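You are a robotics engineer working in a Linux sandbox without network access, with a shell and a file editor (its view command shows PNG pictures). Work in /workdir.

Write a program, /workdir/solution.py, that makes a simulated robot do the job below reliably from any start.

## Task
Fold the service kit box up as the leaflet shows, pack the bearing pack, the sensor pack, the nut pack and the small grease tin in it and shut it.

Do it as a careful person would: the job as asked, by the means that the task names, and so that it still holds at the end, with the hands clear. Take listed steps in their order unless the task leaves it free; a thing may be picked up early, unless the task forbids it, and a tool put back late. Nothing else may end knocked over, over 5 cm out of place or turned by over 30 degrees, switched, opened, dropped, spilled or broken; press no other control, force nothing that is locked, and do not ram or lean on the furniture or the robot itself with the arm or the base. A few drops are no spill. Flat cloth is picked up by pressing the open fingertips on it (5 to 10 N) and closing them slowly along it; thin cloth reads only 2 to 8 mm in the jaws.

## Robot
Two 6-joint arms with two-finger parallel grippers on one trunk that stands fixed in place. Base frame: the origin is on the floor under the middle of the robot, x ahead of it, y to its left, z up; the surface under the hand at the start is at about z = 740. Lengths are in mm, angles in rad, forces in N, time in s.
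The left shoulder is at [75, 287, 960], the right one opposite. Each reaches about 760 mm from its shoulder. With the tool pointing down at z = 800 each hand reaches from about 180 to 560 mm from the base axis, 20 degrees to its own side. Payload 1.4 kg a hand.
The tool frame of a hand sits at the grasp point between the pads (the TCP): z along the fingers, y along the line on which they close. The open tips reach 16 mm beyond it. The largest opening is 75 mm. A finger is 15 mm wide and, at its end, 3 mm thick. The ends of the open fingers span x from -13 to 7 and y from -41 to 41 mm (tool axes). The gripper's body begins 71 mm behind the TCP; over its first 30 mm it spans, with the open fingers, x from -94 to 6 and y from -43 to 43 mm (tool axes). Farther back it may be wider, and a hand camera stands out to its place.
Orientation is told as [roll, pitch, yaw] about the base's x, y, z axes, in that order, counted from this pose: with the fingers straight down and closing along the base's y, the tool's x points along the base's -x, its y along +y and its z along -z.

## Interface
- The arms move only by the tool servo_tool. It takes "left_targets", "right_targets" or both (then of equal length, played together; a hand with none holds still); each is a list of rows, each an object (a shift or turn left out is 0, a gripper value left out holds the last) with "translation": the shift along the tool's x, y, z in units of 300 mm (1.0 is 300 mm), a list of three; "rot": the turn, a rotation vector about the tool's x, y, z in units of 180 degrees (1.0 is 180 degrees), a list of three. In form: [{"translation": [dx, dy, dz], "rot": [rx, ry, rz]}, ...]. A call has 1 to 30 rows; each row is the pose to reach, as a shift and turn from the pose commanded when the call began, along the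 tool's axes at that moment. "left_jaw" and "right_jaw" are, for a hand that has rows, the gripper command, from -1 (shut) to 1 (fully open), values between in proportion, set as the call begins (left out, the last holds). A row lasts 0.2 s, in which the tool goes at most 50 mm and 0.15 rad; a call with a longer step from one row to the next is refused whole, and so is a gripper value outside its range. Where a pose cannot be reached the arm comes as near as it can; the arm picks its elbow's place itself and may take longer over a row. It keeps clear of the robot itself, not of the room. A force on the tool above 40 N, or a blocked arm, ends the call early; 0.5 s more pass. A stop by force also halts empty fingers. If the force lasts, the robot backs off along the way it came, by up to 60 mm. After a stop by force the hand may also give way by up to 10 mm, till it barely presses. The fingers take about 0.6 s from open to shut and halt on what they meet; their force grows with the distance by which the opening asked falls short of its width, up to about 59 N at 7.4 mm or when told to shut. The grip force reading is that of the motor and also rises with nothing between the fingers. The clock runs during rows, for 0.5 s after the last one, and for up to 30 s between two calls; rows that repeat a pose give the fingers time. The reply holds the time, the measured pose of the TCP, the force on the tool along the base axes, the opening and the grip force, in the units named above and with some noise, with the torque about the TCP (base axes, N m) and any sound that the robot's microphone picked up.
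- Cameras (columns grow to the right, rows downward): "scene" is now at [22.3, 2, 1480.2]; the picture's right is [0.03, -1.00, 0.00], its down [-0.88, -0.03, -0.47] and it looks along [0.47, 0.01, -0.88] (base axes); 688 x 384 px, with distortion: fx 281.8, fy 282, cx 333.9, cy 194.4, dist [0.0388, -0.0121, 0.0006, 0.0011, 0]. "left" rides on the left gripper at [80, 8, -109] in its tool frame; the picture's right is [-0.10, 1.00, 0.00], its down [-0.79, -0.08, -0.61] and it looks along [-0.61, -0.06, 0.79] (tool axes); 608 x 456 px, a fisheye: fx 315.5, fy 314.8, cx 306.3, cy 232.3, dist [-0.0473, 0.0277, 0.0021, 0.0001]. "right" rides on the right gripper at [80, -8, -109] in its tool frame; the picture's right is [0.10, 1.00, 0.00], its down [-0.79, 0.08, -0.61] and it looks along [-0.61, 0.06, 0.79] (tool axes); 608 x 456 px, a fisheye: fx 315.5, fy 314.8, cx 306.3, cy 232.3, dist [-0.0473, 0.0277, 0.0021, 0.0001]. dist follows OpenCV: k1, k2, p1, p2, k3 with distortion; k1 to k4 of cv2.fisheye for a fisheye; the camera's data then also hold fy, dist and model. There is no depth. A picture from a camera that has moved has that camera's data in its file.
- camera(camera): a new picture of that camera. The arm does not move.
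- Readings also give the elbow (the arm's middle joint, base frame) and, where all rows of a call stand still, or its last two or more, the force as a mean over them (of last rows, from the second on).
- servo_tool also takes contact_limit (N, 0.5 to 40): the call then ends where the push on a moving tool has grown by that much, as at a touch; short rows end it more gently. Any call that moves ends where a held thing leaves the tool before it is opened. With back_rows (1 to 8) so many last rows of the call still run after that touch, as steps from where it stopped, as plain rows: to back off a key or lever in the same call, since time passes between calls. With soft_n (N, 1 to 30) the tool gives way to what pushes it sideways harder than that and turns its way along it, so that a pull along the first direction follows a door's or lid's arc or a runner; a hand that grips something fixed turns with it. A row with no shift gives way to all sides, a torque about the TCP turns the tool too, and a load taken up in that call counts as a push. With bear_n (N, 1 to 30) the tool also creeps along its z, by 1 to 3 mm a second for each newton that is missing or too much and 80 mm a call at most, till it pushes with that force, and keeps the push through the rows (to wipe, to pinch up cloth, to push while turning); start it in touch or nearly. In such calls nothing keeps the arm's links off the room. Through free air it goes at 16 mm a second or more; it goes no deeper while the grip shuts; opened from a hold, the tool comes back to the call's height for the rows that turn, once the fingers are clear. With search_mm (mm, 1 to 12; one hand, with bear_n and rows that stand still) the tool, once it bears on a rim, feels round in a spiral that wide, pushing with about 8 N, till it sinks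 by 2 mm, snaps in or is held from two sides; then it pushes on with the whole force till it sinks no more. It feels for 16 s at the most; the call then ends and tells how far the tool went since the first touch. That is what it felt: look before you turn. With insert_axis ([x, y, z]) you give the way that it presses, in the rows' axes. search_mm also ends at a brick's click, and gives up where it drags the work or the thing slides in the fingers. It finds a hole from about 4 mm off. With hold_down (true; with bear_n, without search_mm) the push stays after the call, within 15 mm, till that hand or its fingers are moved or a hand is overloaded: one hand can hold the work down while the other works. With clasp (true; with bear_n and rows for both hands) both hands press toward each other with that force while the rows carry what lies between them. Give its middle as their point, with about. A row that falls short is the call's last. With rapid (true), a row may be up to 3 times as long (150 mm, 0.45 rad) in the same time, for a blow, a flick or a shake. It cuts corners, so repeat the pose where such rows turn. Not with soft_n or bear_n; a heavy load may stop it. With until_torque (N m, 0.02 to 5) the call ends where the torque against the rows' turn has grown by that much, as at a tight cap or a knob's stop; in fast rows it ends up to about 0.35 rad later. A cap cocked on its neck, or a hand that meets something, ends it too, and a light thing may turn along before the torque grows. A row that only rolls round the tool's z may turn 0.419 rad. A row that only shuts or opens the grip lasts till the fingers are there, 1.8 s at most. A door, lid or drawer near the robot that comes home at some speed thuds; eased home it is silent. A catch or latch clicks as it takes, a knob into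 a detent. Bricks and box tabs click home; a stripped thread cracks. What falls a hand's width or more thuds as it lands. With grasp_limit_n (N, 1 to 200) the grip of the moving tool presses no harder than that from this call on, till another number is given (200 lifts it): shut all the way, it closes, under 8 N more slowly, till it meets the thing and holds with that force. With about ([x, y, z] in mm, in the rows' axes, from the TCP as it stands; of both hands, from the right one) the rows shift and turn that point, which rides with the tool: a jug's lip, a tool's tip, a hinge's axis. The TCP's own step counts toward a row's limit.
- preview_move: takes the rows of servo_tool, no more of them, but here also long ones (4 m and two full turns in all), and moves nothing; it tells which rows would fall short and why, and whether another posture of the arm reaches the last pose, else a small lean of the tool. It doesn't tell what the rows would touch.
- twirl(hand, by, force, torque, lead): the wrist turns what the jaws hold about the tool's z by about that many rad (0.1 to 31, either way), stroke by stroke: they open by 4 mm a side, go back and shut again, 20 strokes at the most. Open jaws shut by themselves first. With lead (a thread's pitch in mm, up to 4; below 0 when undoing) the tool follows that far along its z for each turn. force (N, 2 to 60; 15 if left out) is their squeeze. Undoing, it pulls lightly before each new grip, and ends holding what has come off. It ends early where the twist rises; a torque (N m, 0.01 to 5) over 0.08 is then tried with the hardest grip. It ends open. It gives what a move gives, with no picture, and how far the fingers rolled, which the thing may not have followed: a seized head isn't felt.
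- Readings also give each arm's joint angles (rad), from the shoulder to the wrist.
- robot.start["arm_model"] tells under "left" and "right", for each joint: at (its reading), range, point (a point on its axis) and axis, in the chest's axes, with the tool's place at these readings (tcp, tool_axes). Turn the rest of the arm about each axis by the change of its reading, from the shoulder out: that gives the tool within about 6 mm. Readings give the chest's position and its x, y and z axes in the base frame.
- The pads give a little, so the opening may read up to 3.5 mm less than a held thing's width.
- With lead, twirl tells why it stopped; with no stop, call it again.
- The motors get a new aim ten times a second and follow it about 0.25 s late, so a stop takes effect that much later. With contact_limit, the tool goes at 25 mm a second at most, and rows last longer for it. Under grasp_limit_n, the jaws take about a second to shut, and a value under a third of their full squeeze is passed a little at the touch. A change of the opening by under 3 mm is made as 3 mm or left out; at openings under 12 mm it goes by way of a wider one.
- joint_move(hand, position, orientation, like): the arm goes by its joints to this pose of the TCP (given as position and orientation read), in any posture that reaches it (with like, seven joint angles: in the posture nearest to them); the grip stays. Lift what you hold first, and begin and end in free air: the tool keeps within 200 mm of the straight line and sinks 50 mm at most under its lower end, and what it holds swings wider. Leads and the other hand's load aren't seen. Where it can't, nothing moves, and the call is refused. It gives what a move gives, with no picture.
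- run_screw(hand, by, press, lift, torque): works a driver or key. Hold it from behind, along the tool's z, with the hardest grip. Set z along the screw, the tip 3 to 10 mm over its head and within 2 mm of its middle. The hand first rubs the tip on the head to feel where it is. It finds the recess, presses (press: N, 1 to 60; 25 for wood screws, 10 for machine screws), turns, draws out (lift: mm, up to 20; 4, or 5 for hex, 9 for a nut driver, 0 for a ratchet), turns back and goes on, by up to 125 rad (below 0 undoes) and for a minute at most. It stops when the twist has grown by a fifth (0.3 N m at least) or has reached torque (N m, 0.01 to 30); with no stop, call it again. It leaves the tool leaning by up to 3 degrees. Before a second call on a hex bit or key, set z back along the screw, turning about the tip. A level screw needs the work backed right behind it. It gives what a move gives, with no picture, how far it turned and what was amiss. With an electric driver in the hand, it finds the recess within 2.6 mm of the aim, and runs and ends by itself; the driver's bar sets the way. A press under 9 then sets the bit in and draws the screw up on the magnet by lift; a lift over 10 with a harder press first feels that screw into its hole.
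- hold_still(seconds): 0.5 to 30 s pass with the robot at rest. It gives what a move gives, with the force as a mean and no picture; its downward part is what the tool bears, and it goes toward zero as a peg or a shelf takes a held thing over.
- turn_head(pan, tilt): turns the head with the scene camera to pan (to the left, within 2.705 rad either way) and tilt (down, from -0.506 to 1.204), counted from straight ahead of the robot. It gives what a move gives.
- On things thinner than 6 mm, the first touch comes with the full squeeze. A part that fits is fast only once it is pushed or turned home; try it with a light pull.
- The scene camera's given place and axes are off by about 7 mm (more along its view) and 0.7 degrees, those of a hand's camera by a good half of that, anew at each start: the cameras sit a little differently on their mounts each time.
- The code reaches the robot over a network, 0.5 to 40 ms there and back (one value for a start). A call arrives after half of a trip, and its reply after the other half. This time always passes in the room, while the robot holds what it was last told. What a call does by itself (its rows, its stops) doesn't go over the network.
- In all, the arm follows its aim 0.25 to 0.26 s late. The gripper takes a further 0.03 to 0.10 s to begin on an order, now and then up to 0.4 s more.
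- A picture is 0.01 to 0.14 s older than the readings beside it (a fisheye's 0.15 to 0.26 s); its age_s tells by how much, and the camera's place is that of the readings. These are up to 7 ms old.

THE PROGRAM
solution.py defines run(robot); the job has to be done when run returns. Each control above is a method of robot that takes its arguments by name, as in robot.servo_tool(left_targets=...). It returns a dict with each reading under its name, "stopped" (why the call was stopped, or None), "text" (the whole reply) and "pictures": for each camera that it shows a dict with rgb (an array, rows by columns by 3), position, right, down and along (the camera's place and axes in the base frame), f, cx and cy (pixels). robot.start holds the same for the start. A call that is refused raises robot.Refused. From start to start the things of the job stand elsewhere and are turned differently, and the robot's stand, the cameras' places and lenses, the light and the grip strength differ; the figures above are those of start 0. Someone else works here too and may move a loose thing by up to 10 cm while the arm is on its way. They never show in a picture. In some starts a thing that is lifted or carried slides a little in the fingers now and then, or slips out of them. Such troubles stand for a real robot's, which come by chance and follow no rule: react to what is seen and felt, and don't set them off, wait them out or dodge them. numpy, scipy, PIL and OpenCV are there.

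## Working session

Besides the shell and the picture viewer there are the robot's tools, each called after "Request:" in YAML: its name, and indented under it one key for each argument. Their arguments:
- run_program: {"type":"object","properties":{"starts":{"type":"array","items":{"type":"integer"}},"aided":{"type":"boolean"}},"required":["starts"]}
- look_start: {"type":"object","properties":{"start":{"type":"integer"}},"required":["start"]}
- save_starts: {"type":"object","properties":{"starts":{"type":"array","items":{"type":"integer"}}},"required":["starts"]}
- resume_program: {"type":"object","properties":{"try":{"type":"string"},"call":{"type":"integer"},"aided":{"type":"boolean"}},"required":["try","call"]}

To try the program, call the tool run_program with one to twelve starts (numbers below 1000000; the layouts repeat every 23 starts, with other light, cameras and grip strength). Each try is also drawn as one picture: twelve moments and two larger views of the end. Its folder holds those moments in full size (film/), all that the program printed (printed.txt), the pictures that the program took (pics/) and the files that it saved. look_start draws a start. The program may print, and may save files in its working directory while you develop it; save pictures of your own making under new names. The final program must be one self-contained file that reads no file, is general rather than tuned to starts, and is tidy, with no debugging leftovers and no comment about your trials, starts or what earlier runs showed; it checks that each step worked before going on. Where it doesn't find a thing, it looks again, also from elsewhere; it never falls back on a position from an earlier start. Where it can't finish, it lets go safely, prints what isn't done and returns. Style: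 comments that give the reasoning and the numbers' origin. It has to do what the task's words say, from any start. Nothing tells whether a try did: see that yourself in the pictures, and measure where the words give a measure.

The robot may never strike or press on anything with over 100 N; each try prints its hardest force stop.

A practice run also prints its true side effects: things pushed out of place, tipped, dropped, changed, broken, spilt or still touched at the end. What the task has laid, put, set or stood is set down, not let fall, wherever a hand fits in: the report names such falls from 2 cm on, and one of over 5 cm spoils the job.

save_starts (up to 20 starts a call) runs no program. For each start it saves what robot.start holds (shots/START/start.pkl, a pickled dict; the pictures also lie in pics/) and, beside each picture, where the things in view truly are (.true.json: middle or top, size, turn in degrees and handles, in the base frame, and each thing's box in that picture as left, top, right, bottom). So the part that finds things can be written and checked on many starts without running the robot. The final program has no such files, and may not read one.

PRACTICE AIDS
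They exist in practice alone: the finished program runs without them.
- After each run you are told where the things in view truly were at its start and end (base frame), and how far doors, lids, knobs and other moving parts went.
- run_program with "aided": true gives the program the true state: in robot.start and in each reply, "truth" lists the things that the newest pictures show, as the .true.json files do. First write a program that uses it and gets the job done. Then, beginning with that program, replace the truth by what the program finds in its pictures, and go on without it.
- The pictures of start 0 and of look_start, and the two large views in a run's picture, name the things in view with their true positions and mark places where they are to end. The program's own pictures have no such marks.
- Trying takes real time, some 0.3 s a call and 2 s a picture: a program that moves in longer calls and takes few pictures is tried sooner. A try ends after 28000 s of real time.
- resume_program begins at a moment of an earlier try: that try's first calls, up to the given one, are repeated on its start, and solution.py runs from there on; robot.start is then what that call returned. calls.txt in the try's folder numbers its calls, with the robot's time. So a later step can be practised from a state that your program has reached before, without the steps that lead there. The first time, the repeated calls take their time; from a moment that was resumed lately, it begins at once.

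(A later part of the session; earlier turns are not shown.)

Request:
run_program:
  starts: [159,160,161,162,163,164,165,166,167,168,169,170]
  aided: true

```text
start 159: the program ran to its end; ended at 1644 s after 902 calls; force stops 0; side effects: none; picture: runs/131_start159/film.png
truly, at the start (base frame, mm): service kit box middle [475.0, 178.0, 741.0], turned 24.0 degrees; bearing pack middle [467.0, -138.0, 749.0], turned 98.0 degrees; service kit box inside top [474.0, 180.0, 743.0], turned 24.0 degrees; sensor pack middle [393.0, -57.0, 749.0], turned -172.0 degrees; nut pack middle [622.0, -143.0, 749.0], turned -45.0 degrees; small grease tin middle [400.0, -294.0, 749.0], turned -101.0 degrees; service kit box left side middle [368.0, 131.0, 741.0], turned to 0.0 degrees (shut 90.0, open 0.0); service kit box left back ear middle [327.0, 224.0, 741.0], turned to 0.0 degrees (shut 90.0, open 0.0); service kit box left front ear middle [410.0, 37.0, 741.0], turned to -0.0 degrees (shut 90.0, open 0.0); service kit box back wall middle [433.0, 272.0, 741.0], turned to -0.0 degrees (shut 90.0, open 0.0); service kit box left lid wing middle [295.0, 320.0, 741.0], turned to 0.0 degrees (shut 90.0, open 0.0); service kit box front wall middle [517.0, 85.0, 741.0], turned to -0.0 degrees (shut 90.0, open 0.0); service kit box wall top middle [528.0, 59.0, 741.0], turned to -0.0 degrees (shut 90.0, open 0.0); service kit box lid middle [394.0, 360.0, 741.0], turned to -0.0 degrees (shut 90.0, open 0.0); service kit box inner wall middle [540.0, 33.0, 741.0], turned to -0.0 degrees (shut 90.0, open 0.0); service kit box right side middle [582.0, 226.0, 741.0], turned to -0.0 degrees (shut 90.0, open 0.0)
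truly, at the end (base frame, mm): service kit box middle [394.0, -11.0, 741.0], turned -2.0 degrees; service kit box inside top [394.0, -10.0, 743.0], turned -2.0 degrees; service kit box wall top middle [392.0, -85.0, 793.0], turned to 89.1 degrees (shut 90.0, open 0.0); service kit box left front ear middle [329.0, -83.0, 767.0], turned to 89.6 degrees (shut 90.0, open 0.0); service kit box front wall middle [392.0, -88.0, 767.0], turned to 89.4 degrees (shut 90.0, open 0.0); service kit box inner wall middle [392.0, -81.0, 768.0], turned to 90.1 degrees (shut 90.0, open 0.0); service kit box lid flap middle [392.0, -77.0, 770.0], turned to 86.8 degrees (shut 90.0, open 0.0)
truly, parts that move: service kit box left side turns from 90 (shut) to 0 (open) degrees: 0 at the start, 0 to 144.4 on the way, 89.6 at the end; service kit box left back ear turns from 90 (shut) to 0 (open) degrees: 0 at the start, -18.6 to 150.2 on the way, 89.4 at the end; service kit box left front ear turns from 90 (shut) to 0 (open) degrees: -0 at the start, -18.4 to 149.4 on the way, 89.6 at the end; service kit box back wall turns from 90 (shut) to 0 (open) degrees: -0 at the start, -4.3 to 90.5 on the way, 87.6 at the end; service kit box left lid wing turns from 90 (shut) to 0 (open) degrees: 0 at the start, 0 to 160.4 on the way, 93.2 at the end; service kit box front wall turns from 90 (shut) to 0 (open) degrees: -0 at the start, -1.5 to 92 on the way, 89.4 at the end; service kit box wall top turns from 90 (shut) to 0 (open) degrees: -0 at the start, -0.2 to 89.7 on the way, 89.1 at the end; service kit box lid turns from 90 (shut) to 0 (open) degrees: -0 at the start, -5.8 to 92.9 on the way, 92.9 at the end
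DONE
end call 902 1644s real 2021s cpu 175s

start 160: the program ran to its end; ended at 1610 s after 844 calls; force stops 0; side effects: none; picture: runs/131_start160/film.png
truly, at the start (base frame, mm): service kit box middle [494.0, 104.0, 741.0], turned 33.0 degrees; bearing pack middle [453.0, -120.0, 749.0], turned 98.0 degrees; service kit box inside top [493.0, 105.0, 743.0], turned 33.0 degrees; sensor pack middle [399.0, -337.0, 749.0], turned 35.0 degrees; nut pack middle [404.0, -210.0, 749.0], turned 90.0 degrees; small grease tin middle [276.0, -286.0, 749.0], turned -128.0 degrees; service kit box left back ear middle [341.0, 126.0, 741.0], turned to 0.0 degrees (shut 90.0, open 0.0); service kit box left side middle [396.0, 40.0, 741.0], turned to 0.0 degrees (shut 90.0, open 0.0); service kit box left lid wing middle [295.0, 216.0, 741.0], turned to 0.0 degrees (shut 90.0, open 0.0); service kit box left front ear middle [452.0, -46.0, 741.0], turned to -0.0 degrees (shut 90.0, open 0.0); service kit box back wall middle [438.0, 190.0, 741.0], turned to -0.0 degrees (shut 90.0, open 0.0); service kit box lid middle [386.0, 271.0, 741.0], turned to 0.0 degrees (shut 90.0, open 0.0); service kit box lid flap middle [335.0, 349.0, 741.0], turned to 0.0 degrees (shut 90.0, open 0.0); service kit box inner wall middle [581.0, -30.0, 741.0], turned to -0.0 degrees (shut 90.0, open 0.0); service kit box front wall middle [550.0, 18.0, 741.0], turned to -0.0 degrees (shut 90.0, open 0.0); service kit box wall top middle [566.0, -6.0, 741.0], turned to -0.0 degrees (shut 90.0, open 0.0)
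truly, at the end (base frame, mm): service kit box middle [402.0, 26.0, 741.0], turned 10.0 degrees; service kit box back wall middle [389.0, 103.0, 767.0], turned to 87.6 degrees (shut 90.0, open 0.0); service kit box left back ear middle [327.0, 88.0, 767.0], turned to 89.4 degrees (shut 90.0, open 0.0)
truly, parts that move: service kit box left back ear turns from 90 (shut) to 0 (open) degrees: 0 at the start, -23 to 149.4 on the way, 89.4 at the end; service kit box left side turns from 90 (shut) to 0 (open) degrees: 0 at the start, 0 to 146.2 on the way, 89.6 at the end; service kit box left lid wing turns from 90 (shut) to 0 (open) degrees: 0 at the start, 0 to 159.7 on the way, 94.6 at the end; service kit box left front ear turns from 90 (shut) to 0 (open) degrees: -0 at the start, -22.7 to 149.7 on the way, 89.6 at the end; service kit box back wall turns from 90 (shut) to 0 (open) degrees: -0 at the start, -1.1 to 90.5 on the way, 87.6 at the end; service kit box lid turns from 90 (shut) to 0 (open) degrees: 0 at the start, -13 to 93.3 on the way, 93.3 at the end; service kit box lid flap turns from 90 (shut) to 0 (open) degrees: 0 at the start, -8.8 to 117.2 on the way, 86.4 at the end; service kit box inner wall turns from 90 (shut) to 0 (open) degrees: -0 at the start, -0 to 122.8 on the way, 90.7 at the end
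DONE
end call 844 1610s real 2127s cpu 296s

start 161: the program ran to its end; ended at 1785 s after 961 calls; force stops 0; side effects: none; picture: runs/131_start161/film.png
truly, at the start (base frame, mm): service kit box middle [415.0, 151.0, 741.0], turned 14.0 degrees; bearing pack middle [307.0, -151.0, 749.0], turned -67.0 degrees; service kit box inside top [415.0, 153.0, 743.0], turned 14.0 degrees; sensor pack middle [399.0, -339.0, 749.0], turned 152.0 degrees; nut pack middle [581.0, -71.0, 749.0], turned 156.0 degrees; small grease tin middle [476.0, -195.0, 749.0], turned 170.0 degrees; service kit box left side middle [302.0, 122.0, 741.0], turned to 0.0 degrees (shut 90.0, open 0.0); service kit box left front ear middle [328.0, 22.0, 741.0], turned to -0.0 degrees (shut 90.0, open 0.0); service kit box left back ear middle [277.0, 220.0, 741.0], turned to 0.0 degrees (shut 90.0, open 0.0); service kit box front wall middle [441.0, 52.0, 741.0], turned to -0.0 degrees (shut 90.0, open 0.0); service kit box wall top middle [448.0, 24.0, 741.0], turned to -0.0 degrees (shut 90.0, open 0.0); service kit box inner wall middle [455.0, -4.0, 741.0], turned to -0.0 degrees (shut 90.0, open 0.0); service kit box back wall middle [390.0, 250.0, 741.0], turned to -0.0 degrees (shut 90.0, open 0.0); service kit box left lid wing middle [262.0, 320.0, 741.0], turned to 0.0 degrees (shut 90.0, open 0.0); service kit box right side middle [529.0, 180.0, 741.0], turned to 0.0 degrees (shut 90.0, open 0.0); service kit box right front ear middle [554.0, 81.0, 741.0], turned to -0.0 degrees (shut 90.0, open 0.0)
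truly, at the end (base frame, mm): service kit box middle [399.0, 27.0, 741.0], turned 8.0 degrees; service kit box inside top [399.0, 29.0, 743.0], turned 8.0 degrees; nut pack middle [359.0, -2.0, 752.0], turned 98.0 degrees; service kit box back wall middle [388.0, 104.0, 767.0], turned to 87.5 degrees (shut 90.0, open 0.0)
truly, parts that move: service kit box left side turns from 90 (shut) to 0 (open) degrees: 0 at the start, 0 to 142.5 on the way, 89.6 at the end; service kit box left front ear turns from 90 (shut) to 0 (open) degrees: -0 at the start, -13.4 to 149.2 on the way, 89.6 at the end; service kit box left back ear turns from 90 (shut) to 0 (open) degrees: 0 at the start, -13.6 to 149.7 on the way, 89.4 at the end; service kit box front wall turns from 90 (shut) to 0 (open) degrees: -0 at the start, -0.1 to 90.6 on the way, 89.4 at the end; service kit box wall top turns from 90 (shut) to 0 (open) degrees: -0 at the start, -2.3 to 89.1 on the way, 87.3 at the end; service kit box inner wall turns from 90 (shut) to 0 (open) degrees: -0 at the start, -0 to 137.3 on the way, 91.9 at the end; service kit box back wall turns from 90 (shut) to 0 (open) degrees: -0 at the start, -1 to 90.5 on the way, 87.5 at the end; service kit box left lid wing turns from 90 (shut) to 0 (open) degrees: 0 at the start, 0 to 158.7 on the way, 94.9 at the end
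DONE
end call 961 1785s real 2149s cpu 181s

start 162: the program ran to its end; ended at 1724 s after 960 calls; force stops 0; side effects: none; picture: runs/131_start162/film.png
truly, at the start (base frame, mm): service kit box middle [389.0, 69.0, 741.0], turned -3.0 degrees; bearing pack middle [422.0, -259.0, 749.0], turned 171.0 degrees; service kit box inside top [389.0, 71.0, 743.0], turned -3.0 degrees; sensor pack middle [522.0, -142.0, 749.0], turned 13.0 degrees; nut pack middle [259.0, -225.0, 749.0], turned 166.0 degrees; small grease tin middle [281.0, -153.0, 749.0], turned -7.0 degrees; service kit box left side middle [272.0, 75.0, 741.0], turned to 0.0 degrees (shut 90.0, open 0.0); service kit box left front ear middle [267.0, -28.0, 741.0], turned to -0.0 degrees (shut 90.0, open 0.0); service kit box front wall middle [384.0, -33.0, 741.0], turned to -0.0 degrees (shut 90.0, open 0.0); service kit box left back ear middle [277.0, 176.0, 741.0], turned to 0.0 degrees (shut 90.0, open 0.0); service kit box wall top middle [383.0, -62.0, 741.0], turned to -0.0 degrees (shut 90.0, open 0.0); service kit box inner wall middle [382.0, -90.0, 741.0], turned to -0.0 degrees (shut 90.0, open 0.0); service kit box back wall middle [394.0, 171.0, 741.0], turned to -0.0 degrees (shut 90.0, open 0.0); service kit box right side middle [506.0, 64.0, 741.0], turned to 0.0 degrees (shut 90.0, open 0.0); service kit box left lid wing middle [292.0, 276.0, 741.0], turned to 0.0 degrees (shut 90.0, open 0.0); service kit box right front ear middle [501.0, -39.0, 741.0], turned to -0.0 degrees (shut 90.0, open 0.0)
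truly, at the end (base frame, mm): service kit box middle [411.0, 24.0, 741.0], turned 9.0 degrees; service kit box inside top [411.0, 26.0, 743.0], turned 9.0 degrees; service kit box back wall middle [398.0, 101.0, 767.0], turned to 87.6 degrees (shut 90.0, open 0.0); service kit box left back ear middle [337.0, 86.0, 767.0], turned to 89.4 degrees (shut 90.0, open 0.0)
truly, parts that move: service kit box left side turns from 90 (shut) to 0 (open) degrees: 0 at the start, 0 to 140.9 on the way, 89.6 at the end; service kit box left front ear turns from 90 (shut) to 0 (open) degrees: -0 at the start, -9.8 to 149.1 on the way, 89.6 at the end; service kit box front wall turns from 90 (shut) to 0 (open) degrees: -0 at the start, -0.2 to 91.3 on the way, 89.4 at the end; service kit box left back ear turns from 90 (shut) to 0 (open) degrees: 0 at the start, -10 to 150.1 on the way, 89.4 at the end; service kit box wall top turns from 90 (shut) to 0 (open) degrees: -0 at the start, -0.2 to 89.8 on the way, 88.6 at the end; service kit box inner wall turns from 90 (shut) to 0 (open) degrees: -0 at the start, -0 to 122.1 on the way, 90.6 at the end; service kit box back wall turns from 90 (shut) to 0 (open) degrees: -0 at the start, -1.1 to 90.5 on the way, 87.6 at the end; service kit box right side turns from 90 (shut) to 0 (open) degrees: 0 at the start, 0 to 139 on the way, 89.6 at the end
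DONE
end call 960 1724s real 2068s cpu 153s

start 163: the program ran to its end; ended at 1967 s after 1082 calls; force stops 0; side effects: none; picture: runs/131_start163/film.png
truly, at the start (base frame, mm): service kit box middle [472.0, 182.0, 741.0], turned -32.0 degrees; bearing pack middle [637.0, -164.0, 749.0], turned -4.0 degrees; service kit box inside top [473.0, 183.0, 743.0], turned -32.0 degrees; sensor pack middle [464.0, -260.0, 749.0], turned 78.0 degrees; nut pack middle [406.0, -94.0, 749.0], turned 171.0 degrees; small grease tin middle [497.0, -92.0, 749.0], turned 0.0 degrees; service kit box left front ear middle [318.0, 156.0, 741.0], turned to -0.0 degrees (shut 90.0, open 0.0); service kit box inner wall middle [388.0, 46.0, 741.0], turned to -0.0 degrees (shut 90.0, open 0.0); service kit box wall top middle [403.0, 70.0, 741.0], turned to -0.0 degrees (shut 90.0, open 0.0); service kit box front wall middle [418.0, 94.0, 741.0], turned to -0.0 degrees (shut 90.0, open 0.0); service kit box left side middle [372.0, 243.0, 741.0], turned to 0.0 degrees (shut 90.0, open 0.0); service kit box right front ear middle [518.0, 33.0, 741.0], turned to -0.0 degrees (shut 90.0, open 0.0); service kit box right side middle [572.0, 120.0, 741.0], turned to 0.0 degrees (shut 90.0, open 0.0); service kit box left back ear middle [425.0, 330.0, 741.0], turned to 0.0 degrees (shut 90.0, open 0.0); service kit box back wall middle [525.0, 269.0, 741.0], turned to -0.0 degrees (shut 90.0, open 0.0); service kit box right back ear middle [625.0, 207.0, 741.0], turned to 0.0 degrees (shut 90.0, open 0.0)
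truly, at the end (base frame, mm): service kit box middle [401.0, 49.0, 741.0], turned -10.0 degrees; service kit box left back ear middle [352.0, 133.0, 767.0], turned to 89.4 degrees (shut 90.0, open 0.0); service kit box back wall middle [415.0, 126.0, 767.0], turned to 87.5 degrees (shut 90.0, open 0.0)
truly, parts that move: service kit box left front ear turns from 90 (shut) to 0 (open) degrees: -0 at the start, -25.5 to 149.6 on the way, 89.6 at the end; service kit box inner wall turns from 90 (shut) to 0 (open) degrees: -0 at the start, -0 to 120.8 on the way, 91.4 at the end; service kit box wall top turns from 90 (shut) to 0 (open) degrees: -0 at the start, -0 to 89.5 on the way, 87.8 at the end; service kit box front wall turns from 90 (shut) to 0 (open) degrees: -0 at the start, -0.2 to 90.7 on the way, 89.4 at the end; service kit box left side turns from 90 (shut) to 0 (open) degrees: 0 at the start, 0 to 147 on the way, 89.5 at the end; service kit box right front ear turns from 90 (shut) to 0 (open) degrees: -0 at the start, -8.8 to 149.9 on the way, 90.9 at the end; service kit box right side turns from 90 (shut) to 0 (open) degrees: 0 at the start, 0 to 138.8 on the way, 89.5 at the end; service kit box left back ear turns from 90 (shut) to 0 (open) degrees: 0 at the start, -25.8 to 149.9 on the way, 89.4 at the end
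DONE
end call 1082 1967s real 2317s cpu 195s

start 164: the program ran to its end; ended at 1768 s after 944 calls; force stops 0; side effects: none; picture: runs/131_start164/film.png
truly, at the start (base frame, mm): service kit box middle [486.0, 263.0, 741.0], turned -24.0 degrees; bearing pack middle [651.0, -109.0, 749.0], turned 101.0 degrees; service kit box inside top [486.0, 265.0, 743.0], turned -24.0 degrees; sensor pack middle [559.0, -204.0, 749.0], turned 7.0 degrees; nut pack middle [579.0, -5.0, 749.0], turned 26.0 degrees; small grease tin middle [674.0, 45.0, 749.0], turned 93.0 degrees; service kit box left front ear middle [337.0, 218.0, 741.0], turned to -0.0 degrees (shut 90.0, open 0.0); service kit box wall top middle [432.0, 144.0, 741.0], turned to -0.0 degrees (shut 90.0, open 0.0); service kit box front wall middle [444.0, 170.0, 741.0], turned to -0.0 degrees (shut 90.0, open 0.0); service kit box inner wall middle [420.0, 118.0, 741.0], turned to -0.0 degrees (shut 90.0, open 0.0); service kit box left side middle [379.0, 311.0, 741.0], turned to 0.0 degrees (shut 90.0, open 0.0); service kit box right front ear middle [550.0, 122.0, 741.0], turned to -0.0 degrees (shut 90.0, open 0.0); service kit box left back ear middle [421.0, 404.0, 741.0], turned to 0.0 degrees (shut 90.0, open 0.0); service kit box back wall middle [528.0, 357.0, 741.0], turned to -0.0 degrees (shut 90.0, open 0.0); service kit box right side middle [593.0, 215.0, 741.0], turned to 0.0 degrees (shut 90.0, open 0.0); service kit box right back ear middle [634.0, 308.0, 741.0], turned to 0.0 degrees (shut 90.0, open 0.0)
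truly, at the end (base frame, mm): service kit box middle [444.0, -7.0, 741.0], turned -3.0 degrees; bearing pack middle [405.0, 25.0, 752.0], turned 87.0 degrees; service kit box inside top [444.0, -5.0, 743.0], turned -3.0 degrees; sensor pack middle [474.0, -32.0, 752.0], turned 88.0 degrees; nut pack middle [398.0, -29.0, 752.0], turned -92.0 degrees; small grease tin middle [485.0, 24.0, 752.0], turned -172.0 degrees; service kit box left back ear middle [384.0, 74.0, 767.0], turned to 81.5 degrees (shut 90.0, open 0.0); service kit box back wall middle [449.0, 94.0, 751.0], turned to 22.2 degrees (shut 90.0, open 0.0); service kit box right back ear middle [511.0, 64.0, 767.0], turned to 89.1 degrees (shut 90.0, open 0.0); service kit box left lid wing middle [367.0, 184.0, 806.0], turned to 93.5 degrees (shut 90.0, open 0.0); service kit box lid middle [453.0, 184.0, 787.0], turned to -0.8 degrees (shut 90.0, open 0.0); service kit box left side middle [352.0, -2.0, 767.0], turned to 89.2 degrees (shut 90.0, open 0.0); service kit box right lid wing middle [540.0, 175.0, 806.0], turned to 91.0 degrees (shut 90.0, open 0.0); service kit box wall top middle [440.0, -80.0, 793.0], turned to 89.2 degrees (shut 90.0, open 0.0); service kit box right side middle [536.0, -11.0, 767.0], turned to 89.2 degrees (shut 90.0, open 0.0); service kit box inner wall middle [441.0, -76.0, 767.0], turned to 90.0 degrees (shut 90.0, open 0.0)
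truly, parts that move: service kit box left front ear turns from 90 (shut) to 0 (open) degrees: -0 at the start, -19.9 to 149 on the way, 89.6 at the end; service kit box wall top turns from 90 (shut) to 0 (open) degrees: -0 at the start, -0 to 90.3 on the way, 89.2 at the end; service kit box front wall turns from 90 (shut) to 0 (open) degrees: -0 at the start, -0.1 to 91 on the way, 89.4 at the end; service kit box inner wall turns from 90 (shut) to 0 (open) degrees: -0 at the start, -0 to 121.5 on the way, 90 at the end; service kit box left side turns from 90 (shut) to 0 (open) degrees: 0 at the start, 0 to 145 on the way, 89.2 at the end; service kit box right front ear turns from 90 (shut) to 0 (open) degrees: -0 at the start, -5.1 to 149.5 on the way, 89.6 at the end; service kit box left back ear turns from 90 (shut) to 0 (open) degrees: 0 at the start, -20.2 to 150 on the way, 81.5 at the end; service kit box back wall turns from 90 (shut) to 0 (open) degrees: -0 at the start, -1.1 to 90.5 on the way, 22.2 at the end
FAILED Defeat('the arms have no way to do the shut of the lid') 
end call 944 1768s real 2112s cpu 183s

start 165: the program ran to its end; ended at 1728 s after 898 calls; force stops 0; side effects: none; picture: runs/131_start165/film.png
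truly, at the start (base frame, mm): service kit box middle [428.0, 188.0, 741.0], turned 13.0 degrees; bearing pack middle [408.0, -57.0, 749.0], turned 118.0 degrees; service kit box inside top [428.0, 190.0, 743.0], turned 13.0 degrees; sensor pack middle [380.0, -208.0, 749.0], turned -178.0 degrees; nut pack middle [541.0, -155.0, 749.0], turned -47.0 degrees; small grease tin middle [259.0, 4.0, 749.0], turned -108.0 degrees; service kit box left side middle [314.0, 162.0, 741.0], turned to 0.0 degrees (shut 90.0, open 0.0); service kit box left back ear middle [292.0, 261.0, 741.0], turned to 0.0 degrees (shut 90.0, open 0.0); service kit box left front ear middle [337.0, 62.0, 741.0], turned to -0.0 degrees (shut 90.0, open 0.0); service kit box back wall middle [406.0, 288.0, 741.0], turned to -0.0 degrees (shut 90.0, open 0.0); service kit box front wall middle [451.0, 88.0, 741.0], turned to -0.0 degrees (shut 90.0, open 0.0); service kit box wall top middle [457.0, 60.0, 741.0], turned to -0.0 degrees (shut 90.0, open 0.0); service kit box inner wall middle [463.0, 32.0, 741.0], turned to -0.0 degrees (shut 90.0, open 0.0); service kit box right side middle [543.0, 214.0, 741.0], turned to 0.0 degrees (shut 90.0, open 0.0); service kit box left lid wing middle [280.0, 362.0, 741.0], turned to 0.0 degrees (shut 90.0, open 0.0); service kit box lid middle [384.0, 382.0, 741.0], turned to 0.0 degrees (shut 90.0, open 0.0)
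truly, at the end (base frame, mm): service kit box middle [405.0, 31.0, 741.0], turned 10.0 degrees; service kit box inside top [405.0, 33.0, 743.0], turned 10.0 degrees; service kit box back wall middle [391.0, 107.0, 767.0], turned to 87.6 degrees (shut 90.0, open 0.0); service kit box left back ear middle [330.0, 92.0, 767.0], turned to 89.4 degrees (shut 90.0, open 0.0)
truly, parts that move: service kit box left side turns from 90 (shut) to 0 (open) degrees: 0 at the start, 0 to 143.1 on the way, 89.5 at the end; service kit box left back ear turns from 90 (shut) to 0 (open) degrees: 0 at the start, -14.8 to 148.9 on the way, 89.4 at the end; service kit box left front ear turns from 90 (shut) to 0 (open) degrees: -0 at the start, -14.5 to 149.6 on the way, 89.6 at the end; service kit box back wall turns from 90 (shut) to 0 (open) degrees: -0 at the start, -1.2 to 90.5 on the way, 87.6 at the end; service kit box front wall turns from 90 (shut) to 0 (open) degrees: -0 at the start, -0.2 to 92.2 on the way, 89.4 at the end; service kit box wall top turns from 90 (shut) to 0 (open) degrees: -0 at the start, -0.2 to 90.4 on the way, 89.1 at the end; service kit box inner wall turns from 90 (shut) to 0 (open) degrees: -0 at the start, -0 to 122.5 on the way, 90.1 at the end; service kit box right side turns from 90 (shut) to 0 (open) degrees: 0 at the start, 0 to 137 on the way, 89.5 at the end
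DONE
end call 898 1728s real 2126s cpu 242s

start 166: the program ran to its end; ended at 1760 s after 976 calls; force stops 1, the hardest at 40 N; side effects: none; picture: runs/131_start166/film.png
truly, at the start (base frame, mm): service kit box middle [427.0, 171.0, 741.0], turned -10.0 degrees; bearing pack middle [500.0, -257.0, 749.0], turned 83.0 degrees; service kit box inside top [428.0, 173.0, 743.0], turned -10.0 degrees; sensor pack middle [410.0, -100.0, 749.0], turned 93.0 degrees; nut pack middle [575.0, -89.0, 749.0], turned -108.0 degrees; small grease tin middle [340.0, -281.0, 749.0], turned 38.0 degrees; service kit box left front ear middle [294.0, 91.0, 741.0], turned to -0.0 degrees (shut 90.0, open 0.0); service kit box left side middle [312.0, 192.0, 741.0], turned to 0.0 degrees (shut 90.0, open 0.0); service kit box front wall middle [409.0, 71.0, 741.0], turned to -0.0 degrees (shut 90.0, open 0.0); service kit box wall top middle [404.0, 42.0, 741.0], turned to -0.0 degrees (shut 90.0, open 0.0); service kit box inner wall middle [399.0, 14.0, 741.0], turned to -0.0 degrees (shut 90.0, open 0.0); service kit box left back ear middle [330.0, 292.0, 741.0], turned to 0.0 degrees (shut 90.0, open 0.0); service kit box back wall middle [445.0, 272.0, 741.0], turned to -0.0 degrees (shut 90.0, open 0.0); service kit box right front ear middle [524.0, 50.0, 741.0], turned to -0.0 degrees (shut 90.0, open 0.0); service kit box right side middle [543.0, 151.0, 741.0], turned to 0.0 degrees (shut 90.0, open 0.0); service kit box left lid wing middle [358.0, 389.0, 741.0], turned to 0.0 degrees (shut 90.0, open 0.0)
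truly, at the end (base frame, mm): service kit box middle [407.0, 21.0, 741.0], turned 10.0 degrees; service kit box inside top [407.0, 22.0, 743.0], turned 10.0 degrees; service kit box back wall middle [394.0, 97.0, 767.0], turned to 87.6 degrees (shut 90.0, open 0.0)
truly, parts that move: service kit box left front ear turns from 90 (shut) to 0 (open) degrees: -0 at the start, -21.2 to 149.2 on the way, 89.6 at the end; service kit box left side turns from 90 (shut) to 0 (open) degrees: 0 at the start, 0 to 143.8 on the way, 89.6 at the end; service kit box front wall turns from 90 (shut) to 0 (open) degrees: -0 at the start, -0.2 to 91 on the way, 89.4 at the end; service kit box wall top turns from 90 (shut) to 0 (open) degrees: -0 at the start, -0 to 90.3 on the way, 88.7 at the end; service kit box inner wall turns from 90 (shut) to 0 (open) degrees: -0 at the start, -0 to 123.8 on the way, 90.5 at the end; service kit box left back ear turns from 90 (shut) to 0 (open) degrees: 0 at the start, -21.1 to 150 on the way, 89.4 at the end; service kit box back wall turns from 90 (shut) to 0 (open) degrees: -0 at the start, -1.7 to 90.6 on the way, 87.6 at the end; service kit box right front ear turns from 90 (shut) to 0 (open) degrees: -0 at the start, -6.3 to 141.8 on the way, 89.6 at the end
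DONE
end call 976 1760s real 2059s cpu 121s

start 167: the program ran to its end; ended at 186 s after 108 calls; force stops 0; side effects: none; picture: runs/131_start167/film.png
truly, at the start (base frame, mm): service kit box middle [352.0, 119.0, 741.0], turned -23.0 degrees; bearing pack middle [320.0, -295.0, 749.0], turned -26.0 degrees; service kit box inside top [353.0, 120.0, 743.0], turned -23.0 degrees; sensor pack middle [506.0, -277.0, 749.0], turned -168.0 degrees; nut pack middle [530.0, -92.0, 749.0], turned 151.0 degrees; small grease tin middle [407.0, -209.0, 749.0], turned -59.0 degrees; service kit box front wall middle [312.0, 24.0, 741.0], turned to -0.0 degrees (shut 90.0, open 0.0); service kit box wall top middle [301.0, -2.0, 741.0], turned to -0.0 degrees (shut 90.0, open 0.0); service kit box left front ear middle [204.0, 70.0, 741.0], turned to -0.0 degrees (shut 90.0, open 0.0); service kit box inner wall middle [289.0, -28.0, 741.0], turned to -0.0 degrees (shut 90.0, open 0.0); service kit box left side middle [244.0, 165.0, 741.0], turned to 0.0 degrees (shut 90.0, open 0.0); service kit box right front ear middle [419.0, -22.0, 741.0], turned to -0.0 degrees (shut 90.0, open 0.0); service kit box right side middle [460.0, 73.0, 741.0], turned to 0.0 degrees (shut 90.0, open 0.0); service kit box back wall middle [392.0, 213.0, 741.0], turned to -0.0 degrees (shut 90.0, open 0.0); service kit box left back ear middle [284.0, 258.0, 741.0], turned to 0.0 degrees (shut 90.0, open 0.0); service kit box right back ear middle [500.0, 166.0, 741.0], turned to 0.0 degrees (shut 90.0, open 0.0)
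truly, at the end (base frame, mm): service kit box middle [367.0, 103.0, 742.0], turned -8.0 degrees; service kit box inside top [367.0, 104.0, 743.0], turned -8.0 degrees; sensor pack middle [506.0, -277.0, 749.0], turned -168.0 degrees; nut pack middle [547.0, -176.0, 749.0], turned 90.0 degrees; service kit box right side middle [462.0, 89.0, 767.0], turned to 79.4 degrees (shut 90.0, open 0.0); service kit box right front ear middle [448.0, -13.0, 766.0], turned to -1.1 degrees (shut 90.0, open 0.0); service kit box back wall middle [382.0, 204.0, 742.0], turned to -0.0 degrees (shut 90.0, open 0.0); service kit box left back ear middle [266.0, 220.0, 742.0], turned to 0.4 degrees (shut 90.0, open 0.0); service kit box right back ear middle [477.0, 190.0, 766.0], turned to -1.1 degrees (shut 90.0, open 0.0); service kit box left side middle [251.0, 120.0, 742.0], turned to 0.1 degrees (shut 90.0, open 0.0); service kit box lid middle [396.0, 300.0, 741.0], turned to 0.0 degrees (shut 90.0, open 0.0); service kit box front wall middle [352.0, 2.0, 742.0], turned to -0.0 degrees (shut 90.0, open 0.0); service kit box left lid wing middle [291.0, 318.0, 742.0], turned to 0.2 degrees (shut 90.0, open 0.0); service kit box wall top middle [348.0, -27.0, 742.0], turned to -0.0 degrees (shut 90.0, open 0.0); service kit box inner wall middle [344.0, -55.0, 742.0], turned to -0.0 degrees (shut 90.0, open 0.0); service kit box right lid wing middle [501.0, 288.0, 742.0], turned to 0.0 degrees (shut 90.0, open 0.0)
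truly, parts that move: service kit box front wall turns from 90 (shut) to 0 (open) degrees: -0 at the start, -0 to -0 on the way, -0 at the end; service kit box wall top turns from 90 (shut) to 0 (open) degrees: -0 at the start, -0 to -0 on the way, -0 at the end; service kit box left front ear turns from 90 (shut) to 0 (open) degrees: -0 at the start, -0 to -0 on the way, 0 at the end; service kit box inner wall turns from 90 (shut) to 0 (open) degrees: -0 at the start, -0 to -0 on the way, -0 at the end; service kit box left side turns from 90 (shut) to 0 (open) degrees: 0 at the start, 0 to 0.1 on the way, 0.1 at the end; service kit box right front ear turns from 90 (shut) to 0 (open) degrees: -0 at the start, -8.7 to -0 on the way, -1.1 at the end; service kit box right side turns from 90 (shut) to 0 (open) degrees: 0 at the start, 0 to 138.8 on the way, 79.4 at the end; service kit box back wall turns from 90 (shut) to 0 (open) degrees: -0 at the start, -0 to 0.3 on the way, -0 at the end
FAILED Defeat('the box cannot be moved to where the arms reach it') 
end call 108 186s real 222s cpu 16s

start 168: the program ran to its end; ended at 1812 s after 963 calls; force stops 0; side effects: none; picture: runs/131_start168/film.png
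truly, at the start (base frame, mm): service kit box middle [470.0, 299.0, 741.0], turned 151.0 degrees; bearing pack middle [414.0, -43.0, 749.0], turned 100.0 degrees; service kit box inside top [470.0, 298.0, 743.0], turned 151.0 degrees; sensor pack middle [543.0, -199.0, 749.0], turned 92.0 degrees; nut pack middle [719.0, -43.0, 749.0], turned -148.0 degrees; small grease tin middle [559.0, -50.0, 749.0], turned 99.0 degrees; service kit box right lid wing middle [278.0, 175.0, 741.0], turned to 0.0 degrees (shut 90.0, open 0.0); service kit box right back ear middle [319.0, 268.0, 741.0], turned to 0.0 degrees (shut 90.0, open 0.0); service kit box lid middle [373.0, 126.0, 741.0], turned to -0.0 degrees (shut 90.0, open 0.0); service kit box lid flap middle [327.0, 45.0, 741.0], turned to 0.0 degrees (shut 90.0, open 0.0); service kit box back wall middle [420.0, 210.0, 741.0], turned to -0.0 degrees (shut 90.0, open 0.0); service kit box right side middle [368.0, 357.0, 741.0], turned to 0.0 degrees (shut 90.0, open 0.0); service kit box left lid wing middle [464.0, 71.0, 741.0], turned to 0.0 degrees (shut 90.0, open 0.0); service kit box left back ear middle [522.0, 153.0, 741.0], turned to 0.0 degrees (shut 90.0, open 0.0); service kit box left side middle [573.0, 242.0, 741.0], turned to -0.0 degrees (shut 90.0, open 0.0); service kit box right front ear middle [419.0, 446.0, 741.0], turned to -0.0 degrees (shut 90.0, open 0.0)
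truly, at the end (base frame, mm): service kit box middle [397.0, -2.0, 741.0], turned -1.0 degrees
truly, parts that move: service kit box right lid wing turns from 90 (shut) to 0 (open) degrees: 0 at the start, 0 to 160.6 on the way, 95.5 at the end; service kit box right back ear turns from 90 (shut) to 0 (open) degrees: 0 at the start, -24.8 to 149.4 on the way, 90.1 at the end; service kit box lid turns from 90 (shut) to 0 (open) degrees: -0 at the start, -8.3 to 92.4 on the way, 92.4 at the end; service kit box lid flap turns from 90 (shut) to 0 (open) degrees: 0 at the start, -11.4 to 119.6 on the way, 87.2 at the end; service kit box back wall turns from 90 (shut) to 0 (open) degrees: -0 at the start, -1.8 to 90.5 on the way, 87.5 at the end; service kit box right side turns from 90 (shut) to 0 (open) degrees: 0 at the start, 0 to 146.7 on the way, 89.5 at the end; service kit box left lid wing turns from 90 (shut) to 0 (open) degrees: 0 at the start, 0 to 160.8 on the way, 95.7 at the end; service kit box left back ear turns from 90 (shut) to 0 (open) degrees: 0 at the start, -5.4 to 149.5 on the way, 89.4 at the end
DONE
end call 963 1812s real 2117s cpu 211s

start 169: the program ran to its end; ended at 1923 s after 1010 calls; force stops 0; side effects: none; picture: runs/131_start169/film.png
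truly, at the start (base frame, mm): service kit box middle [390.0, 288.0, 741.0], turned 15.0 degrees; bearing pack middle [553.0, -95.0, 749.0], turned 145.0 degrees; service kit box inside top [389.0, 289.0, 743.0], turned 15.0 degrees; sensor pack middle [418.0, 27.0, 749.0], turned 167.0 degrees; nut pack middle [289.0, -71.0, 749.0], turned -87.0 degrees; small grease tin middle [235.0, 88.0, 749.0], turned 178.0 degrees; service kit box left side middle [276.0, 258.0, 741.0], turned to 0.0 degrees (shut 90.0, open 0.0); service kit box left front ear middle [302.0, 159.0, 741.0], turned to -0.0 degrees (shut 90.0, open 0.0); service kit box left back ear middle [251.0, 356.0, 741.0], turned to 0.0 degrees (shut 90.0, open 0.0); service kit box front wall middle [416.0, 189.0, 741.0], turned to -0.0 degrees (shut 90.0, open 0.0); service kit box back wall middle [364.0, 386.0, 741.0], turned to -0.0 degrees (shut 90.0, open 0.0); service kit box wall top middle [423.0, 161.0, 741.0], turned to -0.0 degrees (shut 90.0, open 0.0); service kit box inner wall middle [430.0, 133.0, 741.0], turned to -0.0 degrees (shut 90.0, open 0.0); service kit box right side middle [503.0, 317.0, 741.0], turned to 0.0 degrees (shut 90.0, open 0.0); service kit box left lid wing middle [236.0, 457.0, 741.0], turned to 0.0 degrees (shut 90.0, open 0.0); service kit box right front ear middle [529.0, 218.0, 741.0], turned to -0.0 degrees (shut 90.0, open 0.0)
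truly, at the end (base frame, mm): service kit box middle [399.0, -4.0, 741.0], turned -2.0 degrees; service kit box inside top [399.0, -2.0, 743.0], turned -2.0 degrees; leaflet middle [664.0, 274.0, 873.0], turned -83.0 degrees
truly, parts that move: service kit box left side turns from 90 (shut) to 0 (open) degrees: 0 at the start, 0 to 142.4 on the way, 89.6 at the end; service kit box left front ear turns from 90 (shut) to 0 (open) degrees: -0 at the start, -13 to 149 on the way, 89.6 at the end; service kit box left back ear turns from 90 (shut) to 0 (open) degrees: 0 at the start, -13.2 to 149.7 on the way, 89.4 at the end; service kit box front wall turns from 90 (shut) to 0 (open) degrees: -0 at the start, -0.3 to 90.9 on the way, 89.4 at the end; service kit box back wall turns from 90 (shut) to 0 (open) degrees: -0 at the start, -3.5 to 90.5 on the way, 87.6 at the end; service kit box wall top turns from 90 (shut) to 0 (open) degrees: -0 at the start, -0.2 to 88.7 on the way, 87.1 at the end; service kit box inner wall turns from 90 (shut) to 0 (open) degrees: -0 at the start, -0 to 123.7 on the way, 92.1 at the end; service kit box right side turns from 90 (shut) to 0 (open) degrees: 0 at the start, 0 to 140.1 on the way, 89.6 at the end
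DONE
end call 1010 1923s real 2333s cpu 297s

start 170: the program ran to its end; ended at 1895 s after 1018 calls; force stops 1, the hardest at 40 N; side effects: none; picture: runs/131_start170/film.png
truly, at the start (base frame, mm): service kit box middle [445.0, 126.0, 741.0], turned 10.0 degrees; bearing pack middle [375.0, -242.0, 749.0], turned 27.0 degrees; service kit box inside top [444.0, 128.0, 743.0], turned 10.0 degrees; sensor pack middle [473.0, -209.0, 749.0], turned -4.0 degrees; nut pack middle [573.0, -173.0, 749.0], turned 33.0 degrees; small grease tin middle [635.0, -318.0, 749.0], turned -124.0 degrees; service kit box left side middle [329.0, 107.0, 741.0], turned to 0.0 degrees (shut 90.0, open 0.0); service kit box left front ear middle [346.0, 6.0, 741.0], turned to -0.0 degrees (shut 90.0, open 0.0); service kit box left back ear middle [312.0, 207.0, 741.0], turned to 0.0 degrees (shut 90.0, open 0.0); service kit box front wall middle [462.0, 26.0, 741.0], turned to -0.0 degrees (shut 90.0, open 0.0); service kit box wall top middle [466.0, -3.0, 741.0], turned to -0.0 degrees (shut 90.0, open 0.0); service kit box inner wall middle [471.0, -31.0, 741.0], turned to -0.0 degrees (shut 90.0, open 0.0); service kit box back wall middle [428.0, 227.0, 741.0], turned to -0.0 degrees (shut 90.0, open 0.0); service kit box left lid wing middle [306.0, 308.0, 741.0], turned to 0.0 degrees (shut 90.0, open 0.0); service kit box lid middle [412.0, 323.0, 741.0], turned to 0.0 degrees (shut 90.0, open 0.0); service kit box right side middle [560.0, 146.0, 741.0], turned to 0.0 degrees (shut 90.0, open 0.0)
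truly, at the end (base frame, mm): service kit box middle [402.0, 31.0, 741.0], turned 9.0 degrees; service kit box back wall middle [390.0, 108.0, 767.0], turned to 87.6 degrees (shut 90.0, open 0.0); service kit box left back ear middle [329.0, 94.0, 767.0], turned to 89.4 degrees (shut 90.0, open 0.0)
truly, parts that move: service kit box left side turns from 90 (shut) to 0 (open) degrees: 0 at the start, 0 to 140.7 on the way, 89.6 at the end; service kit box left front ear turns from 90 (shut) to 0 (open) degrees: -0 at the start, -9.5 to 149.2 on the way, 89.6 at the end; service kit box left back ear turns from 90 (shut) to 0 (open) degrees: 0 at the start, -9.8 to 149.7 on the way, 89.4 at the end; service kit box front wall turns from 90 (shut) to 0 (open) degrees: -0 at the start, -0.2 to 92 on the way, 89.4 at the end; service kit box wall top turns from 90 (shut) to 0 (open) degrees: -0 at the start, -0 to 88.6 on the way, 87.9 at the end; service kit box inner wall turns from 90 (shut) to 0 (open) degrees: -0 at the start, -0 to 121 on the way, 91.3 at the end; service kit box back wall turns from 90 (shut) to 0 (open) degrees: -0 at the start, -1.5 to 90.5 on the way, 87.6 at the end; service kit box left lid wing turns from 90 (shut) to 0 (open) degrees: 0 at the start, 0 to 158.7 on the way, 94.1 at the end
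DONE
end call 1018 1896s real 2286s cpu 222s
```

```bash
cd /workdir; for d in runs/131_start*; do echo ${d: -3} $(grep -A3 "== stand" $d/log.txt | grep -o "== stand.*(\|held.*|\|b=[0-9?()]*" | cut -c1-60 | tr '\n' ' '); done; echo; tail -22 runs/131_start164/log.txt | cut -c1-170; echo; tail -22 runs/131_start167/log.txt | cut -c1-170
```

```text
159 == stand of the back: left 29 [30, 30, 1, -15] ( held 1302s call 666 b=90 l=7 fl=-10 | b=42?(42) b=42(42)
160 == stand of the back: left 14 [30, 0, 1, 0] ( held 1297s call 626 b=90 l=7 fl=-8 | b=43?(42) b=45(42)
161 == stand of the back: left 17 [30, 0, 1, -15] ( held 1435s call 718 b=90 l=8 fl=-12 | b=43?(42) b=44(42)
162 == stand of the back: left 23 [30, 30, 1, 0] ( held 1430s call 750 b=90 l=6 fl=-10 | b=44?(42) b=44(42)
163 == stand of the back: left 32 [15, 30, 1, -15] ( held 1469s call 741 b=90 l=7 fl=6 | b=31?(42) b=43(42)
164 == stand of the back: left 29 [30, 30, 1, -15] ( held 1455s call 733 b=90 l=8 fl=-11 | b=43?(43) b=43(43)
165 == stand of the back: left 17 [30, 0, 1, -15] ( held 1440s call 698 b=90 l=6 fl=-9 | b=43?(42) b=43(42)
166 == stand of the back: left 20 [30, 0, 1, -15] ( held 1460s call 763 b=90 l=7 fl=-8 | b=45?(42) b=45(42)
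167
168 == stand of the back: left 29 [30, 30, 1, -15] ( held 1394s call 696 b=90 l=8 fl=-11 | b=44?(43) b=42(43)
169 == stand of the back: left 29 [30, 30, 1, -15] ( held 1610s call 793 b=90 l=7 fl=-11 be+=90 | b=43?(43) b=42
170 == stand of the back: left 34 [15, 30, 1, -15] ( held 1404s call 686 b=90 l=7 fl=2 | b=44?(43) b=43(43)

  #146 r 1617s 92/99 d[-0.1  0.4  0.1] e[-1 3 1] fl=67? be-=88(81)
-- carry call 826 1617s real 1983s box [442.9  -4.2  -1.9]
== carry small grease tin: right z [ 0.   0.5 -0.9] [ 383.6 -197.1] -> [487.   28.4 743. ] call 826
  #148 r 1622s 94/100 d[ 1.9  1.2 -0.4] e[-1 3 1] fl=28?(70) be-=88(81)
grasp 1632s call 833 fl=70 be-=81 | r [ -42.1 -195.2    4.2] want [ -45.4 -197.1    5. ] F [-1.2  0.2  3. ] w 41.9 9.3
  #149 r 1636s 62/64 d[ 1.2 -1.9 -0.6] e[-2 3 1] fl=15
down 1643s call 841 be-=81 | r [39.3 38.   5.2] want [43.  41.2  7. ] F [-2.3 -2.2  6.4] w 41.9 9.2
-- advance call 844 1647s real 2010s box [442.3  -4.   -2.2]
== shut of the lid: left 35 [1, -12] 0 call 844
  #151 r 1654s 133/162 d[ 2.3 -1.5 -0.7] e[-2 4 0] fl=16(70)
  #152 l 1662s 94/112 d[-1.8 -0.3  0. ] e[-2 4 0] fl=16(70)
  #153 r 1702s 78/84 d[-0.6 -0.3 -0.2] e[-2 4 1] b=90(22) l=59(-1) fl=20?
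  #154 r 1704s 55/61 d[ 0.6 -0.8 -0.2] e[-2 4 0] b=90(22) l=58(-1) fl=23
in 1731s call 907 b=22 l=-1 be-=82 | r [ -1.8 -63.1  71.5] want [ -0.  -61.9  73.9] F [-2.2  0.   1.5] w 0.0 40.0
in 1738s call 914 b=22 l=-1 be-=82 | r [  0.3 -63.4  63.7] want [ -0.  -63.2  64.2] F [-0.5  0.6  0. ] w 0.0 40.3
in 1745s call 921 b=22 l=-1 be-=82 | r [ -0.4 -65.1  56.4] want [ -0.  -64.8  57.4] F [-0.2  0.2  0.6] w 0.0 40.3
  #155 r 1751s 82/85 d[-0.6  1.6 -0.2] e[-1 3 0] b=72(22) l=107?(-1) fl=91?
  #156 r 1754s 79/84 d[ 0.6  0.2 -0. ] e[-2 3 0] b=72(22) l=108?(-1) fl=91?
  #157 r 1768s 87/89 d[1.9 0.4 0.3] e[-2 2 0] b=88(22) l=45?(-1)
  #158 l 1768s 16/19 LOST d[0. 0. 0.] e[-2 2 0] b=88(22) l=45?(-1)
  #159 s 1768s 66/78 e[-1 3 -0] b=-2(22) l=86(-1)
-- advance call 944 1768s real 2108s box [442.6  -4.1  -3. ]

-- advance call 15 32s real 29s box [343.5 111.9 336.9]
== pinch of the side+: left 32 [0, 1, 0, 38] None call 15
excess 0
held 73s call 32 s+=40 | l [79.5 -4.1 -3.8] want [86.5 -0.   1.5] F [ 2.6 -0.3 23.6] w 47.5 7.7
  #8 l 77s 28/28 d[ 1.1  0.9 -0.7] e[-8 -7 -0] s+=20?(20)
  #9 s 77s 98/100 e[-8 -7 -0] s+=20(20)
-- advance call 37 77s real 82s box [341.7 112.5 336.8]
== sweep of the side+: right 29 [-47, [0.0, 0.5, -0.9]] (0, 35) call 37
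excess 1
  #13 l 138s 62/63 d[-0.3 -0.1  0. ] e[-8 -5 -0] s+=86?(82)
  #14 r 138s 98/99 d[-0.8 -0.4 -0.5] e[-8 -5 -0] s+=79(82)
-- advance call 74 138s real 168s box [341.9 113.5 336.6]
-- carry call 74 138s real 170s box [341.9 113.5 336.6]
== carry nut pack: right z [ 0.   0.3 -1. ] [518.7 -96.7] -> [ 540. -180.  740.] call 74
grasp 152s call 81  | r [ 249.9 -119.5    3.5] want [ 249.2 -119.9    3.6] F [-1.5 -1.   2.4] w 39.5 11.4
down 161s call 88  | r [ 298.8 -190.4    2.8] want [ 300.2 -189.2    2.6] F [-0.4 -0.9  4.2] w 39.5 11.1
== drag of the box: right -16 ['side+', 0, -1, -30, 0] None call 92
```

```bash
cd /workdir; python3 - <<'E'
import glob
from PIL import Image
M=Image.new('RGB',(1280,400))
for i,s in enumerate((164,167)):
    im=Image.open(sorted(glob.glob(f'runs/131_start{s}/film/*.png'))[-1]).convert('RGB'); w,h=im.size
    M.paste(im.crop((int(w*.2),int(h*.05),int(w*.85),int(h*.78))).resize((640,400),Image.LANCZOS),(640*i,0))
M.save('pics/m.png')
E
```

```text
(no output)
```

View /workdir/pics/m.png

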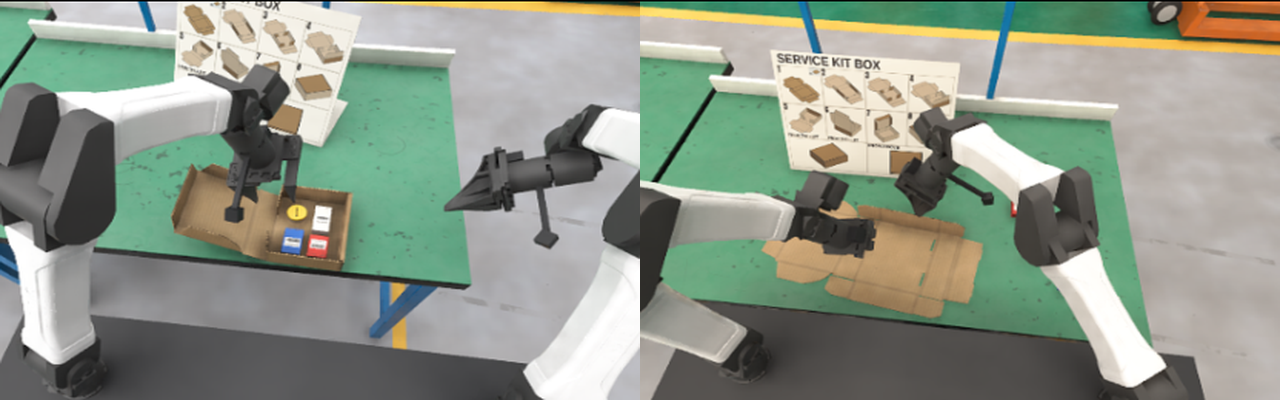

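```bash
cd /workdir; awk '/def agrees/,/def map_table/' src/e4_eyes.py | cut -c1-175 | head -75; grep -n "def " src/e2_belief.py | cut -c1-140
```

```text
    def agrees(self, picture, belief, more_doubts=(), least=15):
        """Adopt the belief, fitted to the picture, if the outline is mostly there; None if under `least` points are in view.

        A panel whose outline is missing while the rest fits has its crease put in doubt.
        """
        doubts = {**self.doubts, **dict(more_doubts)}
        for _ in range(2):
            fitted = belief.copy()
            panels, found = fitted.align(picture, doubts)
            self.last = panels, found  # DEV
            missing = [name for i, name in enumerate(CREASES, 1)
                       if name not in self.fixed and np.sum(panels == i) >= 8 and found[panels == i].mean() < 0.3]
            if not missing or found.mean() < 0.45:
                break
            doubts.update({name: (self.box.angles[name], 15) for name in missing})
        if len(found) >= least and found.mean() > 0.65:
            self.belief, self.box, self.doubts = fitted, fitted.box(), doubts
            return True
        picture.pose = self.belief.camera(picture, self.belief.mean)
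        return None if len(found) < least else False

    def glance(self, camera):
        """Take a picture as the camera stands, and learn from it."""
        picture = self.picture(camera)
        self.belief.loosen(PLACE, 0.5)
        before = self.belief.copy()
        verdict = self.agrees(picture, before)
        if verdict is False:
            moved = before.copy()
            moved.assume(PLACE, moved.mean[PLACE] + locate(self.box, [picture], (112, 112, 120), (17, 17, 9))[0], (5, 5, 8))
            # The head sees enough of the box to find it even when all its loose panels have swung elsewhere.
            loose = {name: (angle, 20) for name, angle in self.box.angles.items() if angle > 6 and name not in self.fixed}
            for belief, doubts in [(moved, {})] + [(before, loose), (moved, loose)] * (camera == "scene" and self.lost):
                # A short piece of outline fits in many places.
                if self.agrees(picture, belief, doubts, 50):
                    verdict, before, self.pictures = True, belief, []
                    break
        self.lost = self.lost if verdict is None else not verdict
        if verdict is not False:
            self.pictures = self.pictures[-6:] + [picture]
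        if verdict is not False and self.doubts:
            clear = {name: self.read_angle(name, before) for name in CREASES if name in self.doubts}
            # A wrong angle further out could stand in for a crease's own: its doubt lasts as long as theirs.
            self.doubts = {name: doubt for name, doubt in self.doubts.items() if not all(clear.get(other, True) for other in with_children(name))}
            if verdict:
                self.agrees(picture, before)
        return picture

    def read_angle(self, name, also):
        """Try all angles of a crease on the last pictures; True if two or more of them leave only one."""
        guess, spread = self.doubts[name]
        angles = np.arange(max(guess - 4 * spread, -40 if "ear" in name else -4), min(guess + 4 * spread, 115), 3.0)          # no crease keeps more
        first, lack = CHAINS.get(name, (name, 0))
        tries = np.array([(angle, share * (self.box.angles[name] - angle)) for share in {0, lack} for angle in angles])
        tries = tries[self.box.angles[first] + tries[:, 1] > -4 - 40 * (first == name)]

        def folds(angle, change):
            return {first: self.box.angles[first] + change, name: angle}

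        # Creases further out that are in doubt too are tried as last read, as expected, and as they were before the work.
        outer = [other for other in with_children(name)[1:] if other in self.doubts]
        variants = set(zip(*((self.box.angles[other], self.doubts[other][0], self.untouched[other]) for other in outer))) or [()]
        shapes = [self.box.but({**dict(zip(outer, variant)), **folds(*row)}) for variant in variants for row in tries]
        tries = np.tile(tries, (len(variants), 1))
        cost = np.log1p((((tries - (guess, 0)) / (spread, 10)) ** 2).sum(1))
        for picture in self.pictures:
            picture.pose = self.belief.camera(picture, self.belief.mean)
            cost += misfit(self.box, first, shapes, picture) / 0.4
        odds = np.exp(cost.min() - cost)
        near = abs(tries - tries[cost.argmin()]).max(1) < 7
        for crease, angle in folds(*odds[near] @ tries[near] / odds[near].sum()).items():
            for belief in (self.belief, also):
                belief.assume([ANGLES.start + CREASES.index(crease)], angle, 3)
        self.box = self.belief.box()
        return odds[near].sum() > 0.97 * odds.sum() and len(self.pictures) > 1
16:def rim_points():
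31:def placed_rims(box):
38:def dots(a, b):
42:def units(vectors):
46:def outline(box, picture, doubts):
71:def find_edges(picture, uv, normals, spread):
88:    def __init__(self):
93:    def box(self):
97:    def copy(self):
102:    def assume(self, slots, values, spread):
107:    def loosen(self, slots, spread):
111:    def camera(self, picture, mean):
117:    def motions(self, picture, box):
127:    def align(self, picture, doubts):
165:def locate(box, pictures, spans, counts):
171:    def score(rows):
178:def misfit(box, name, shapes, picture):
198:    def edges(shape, chosen):
```

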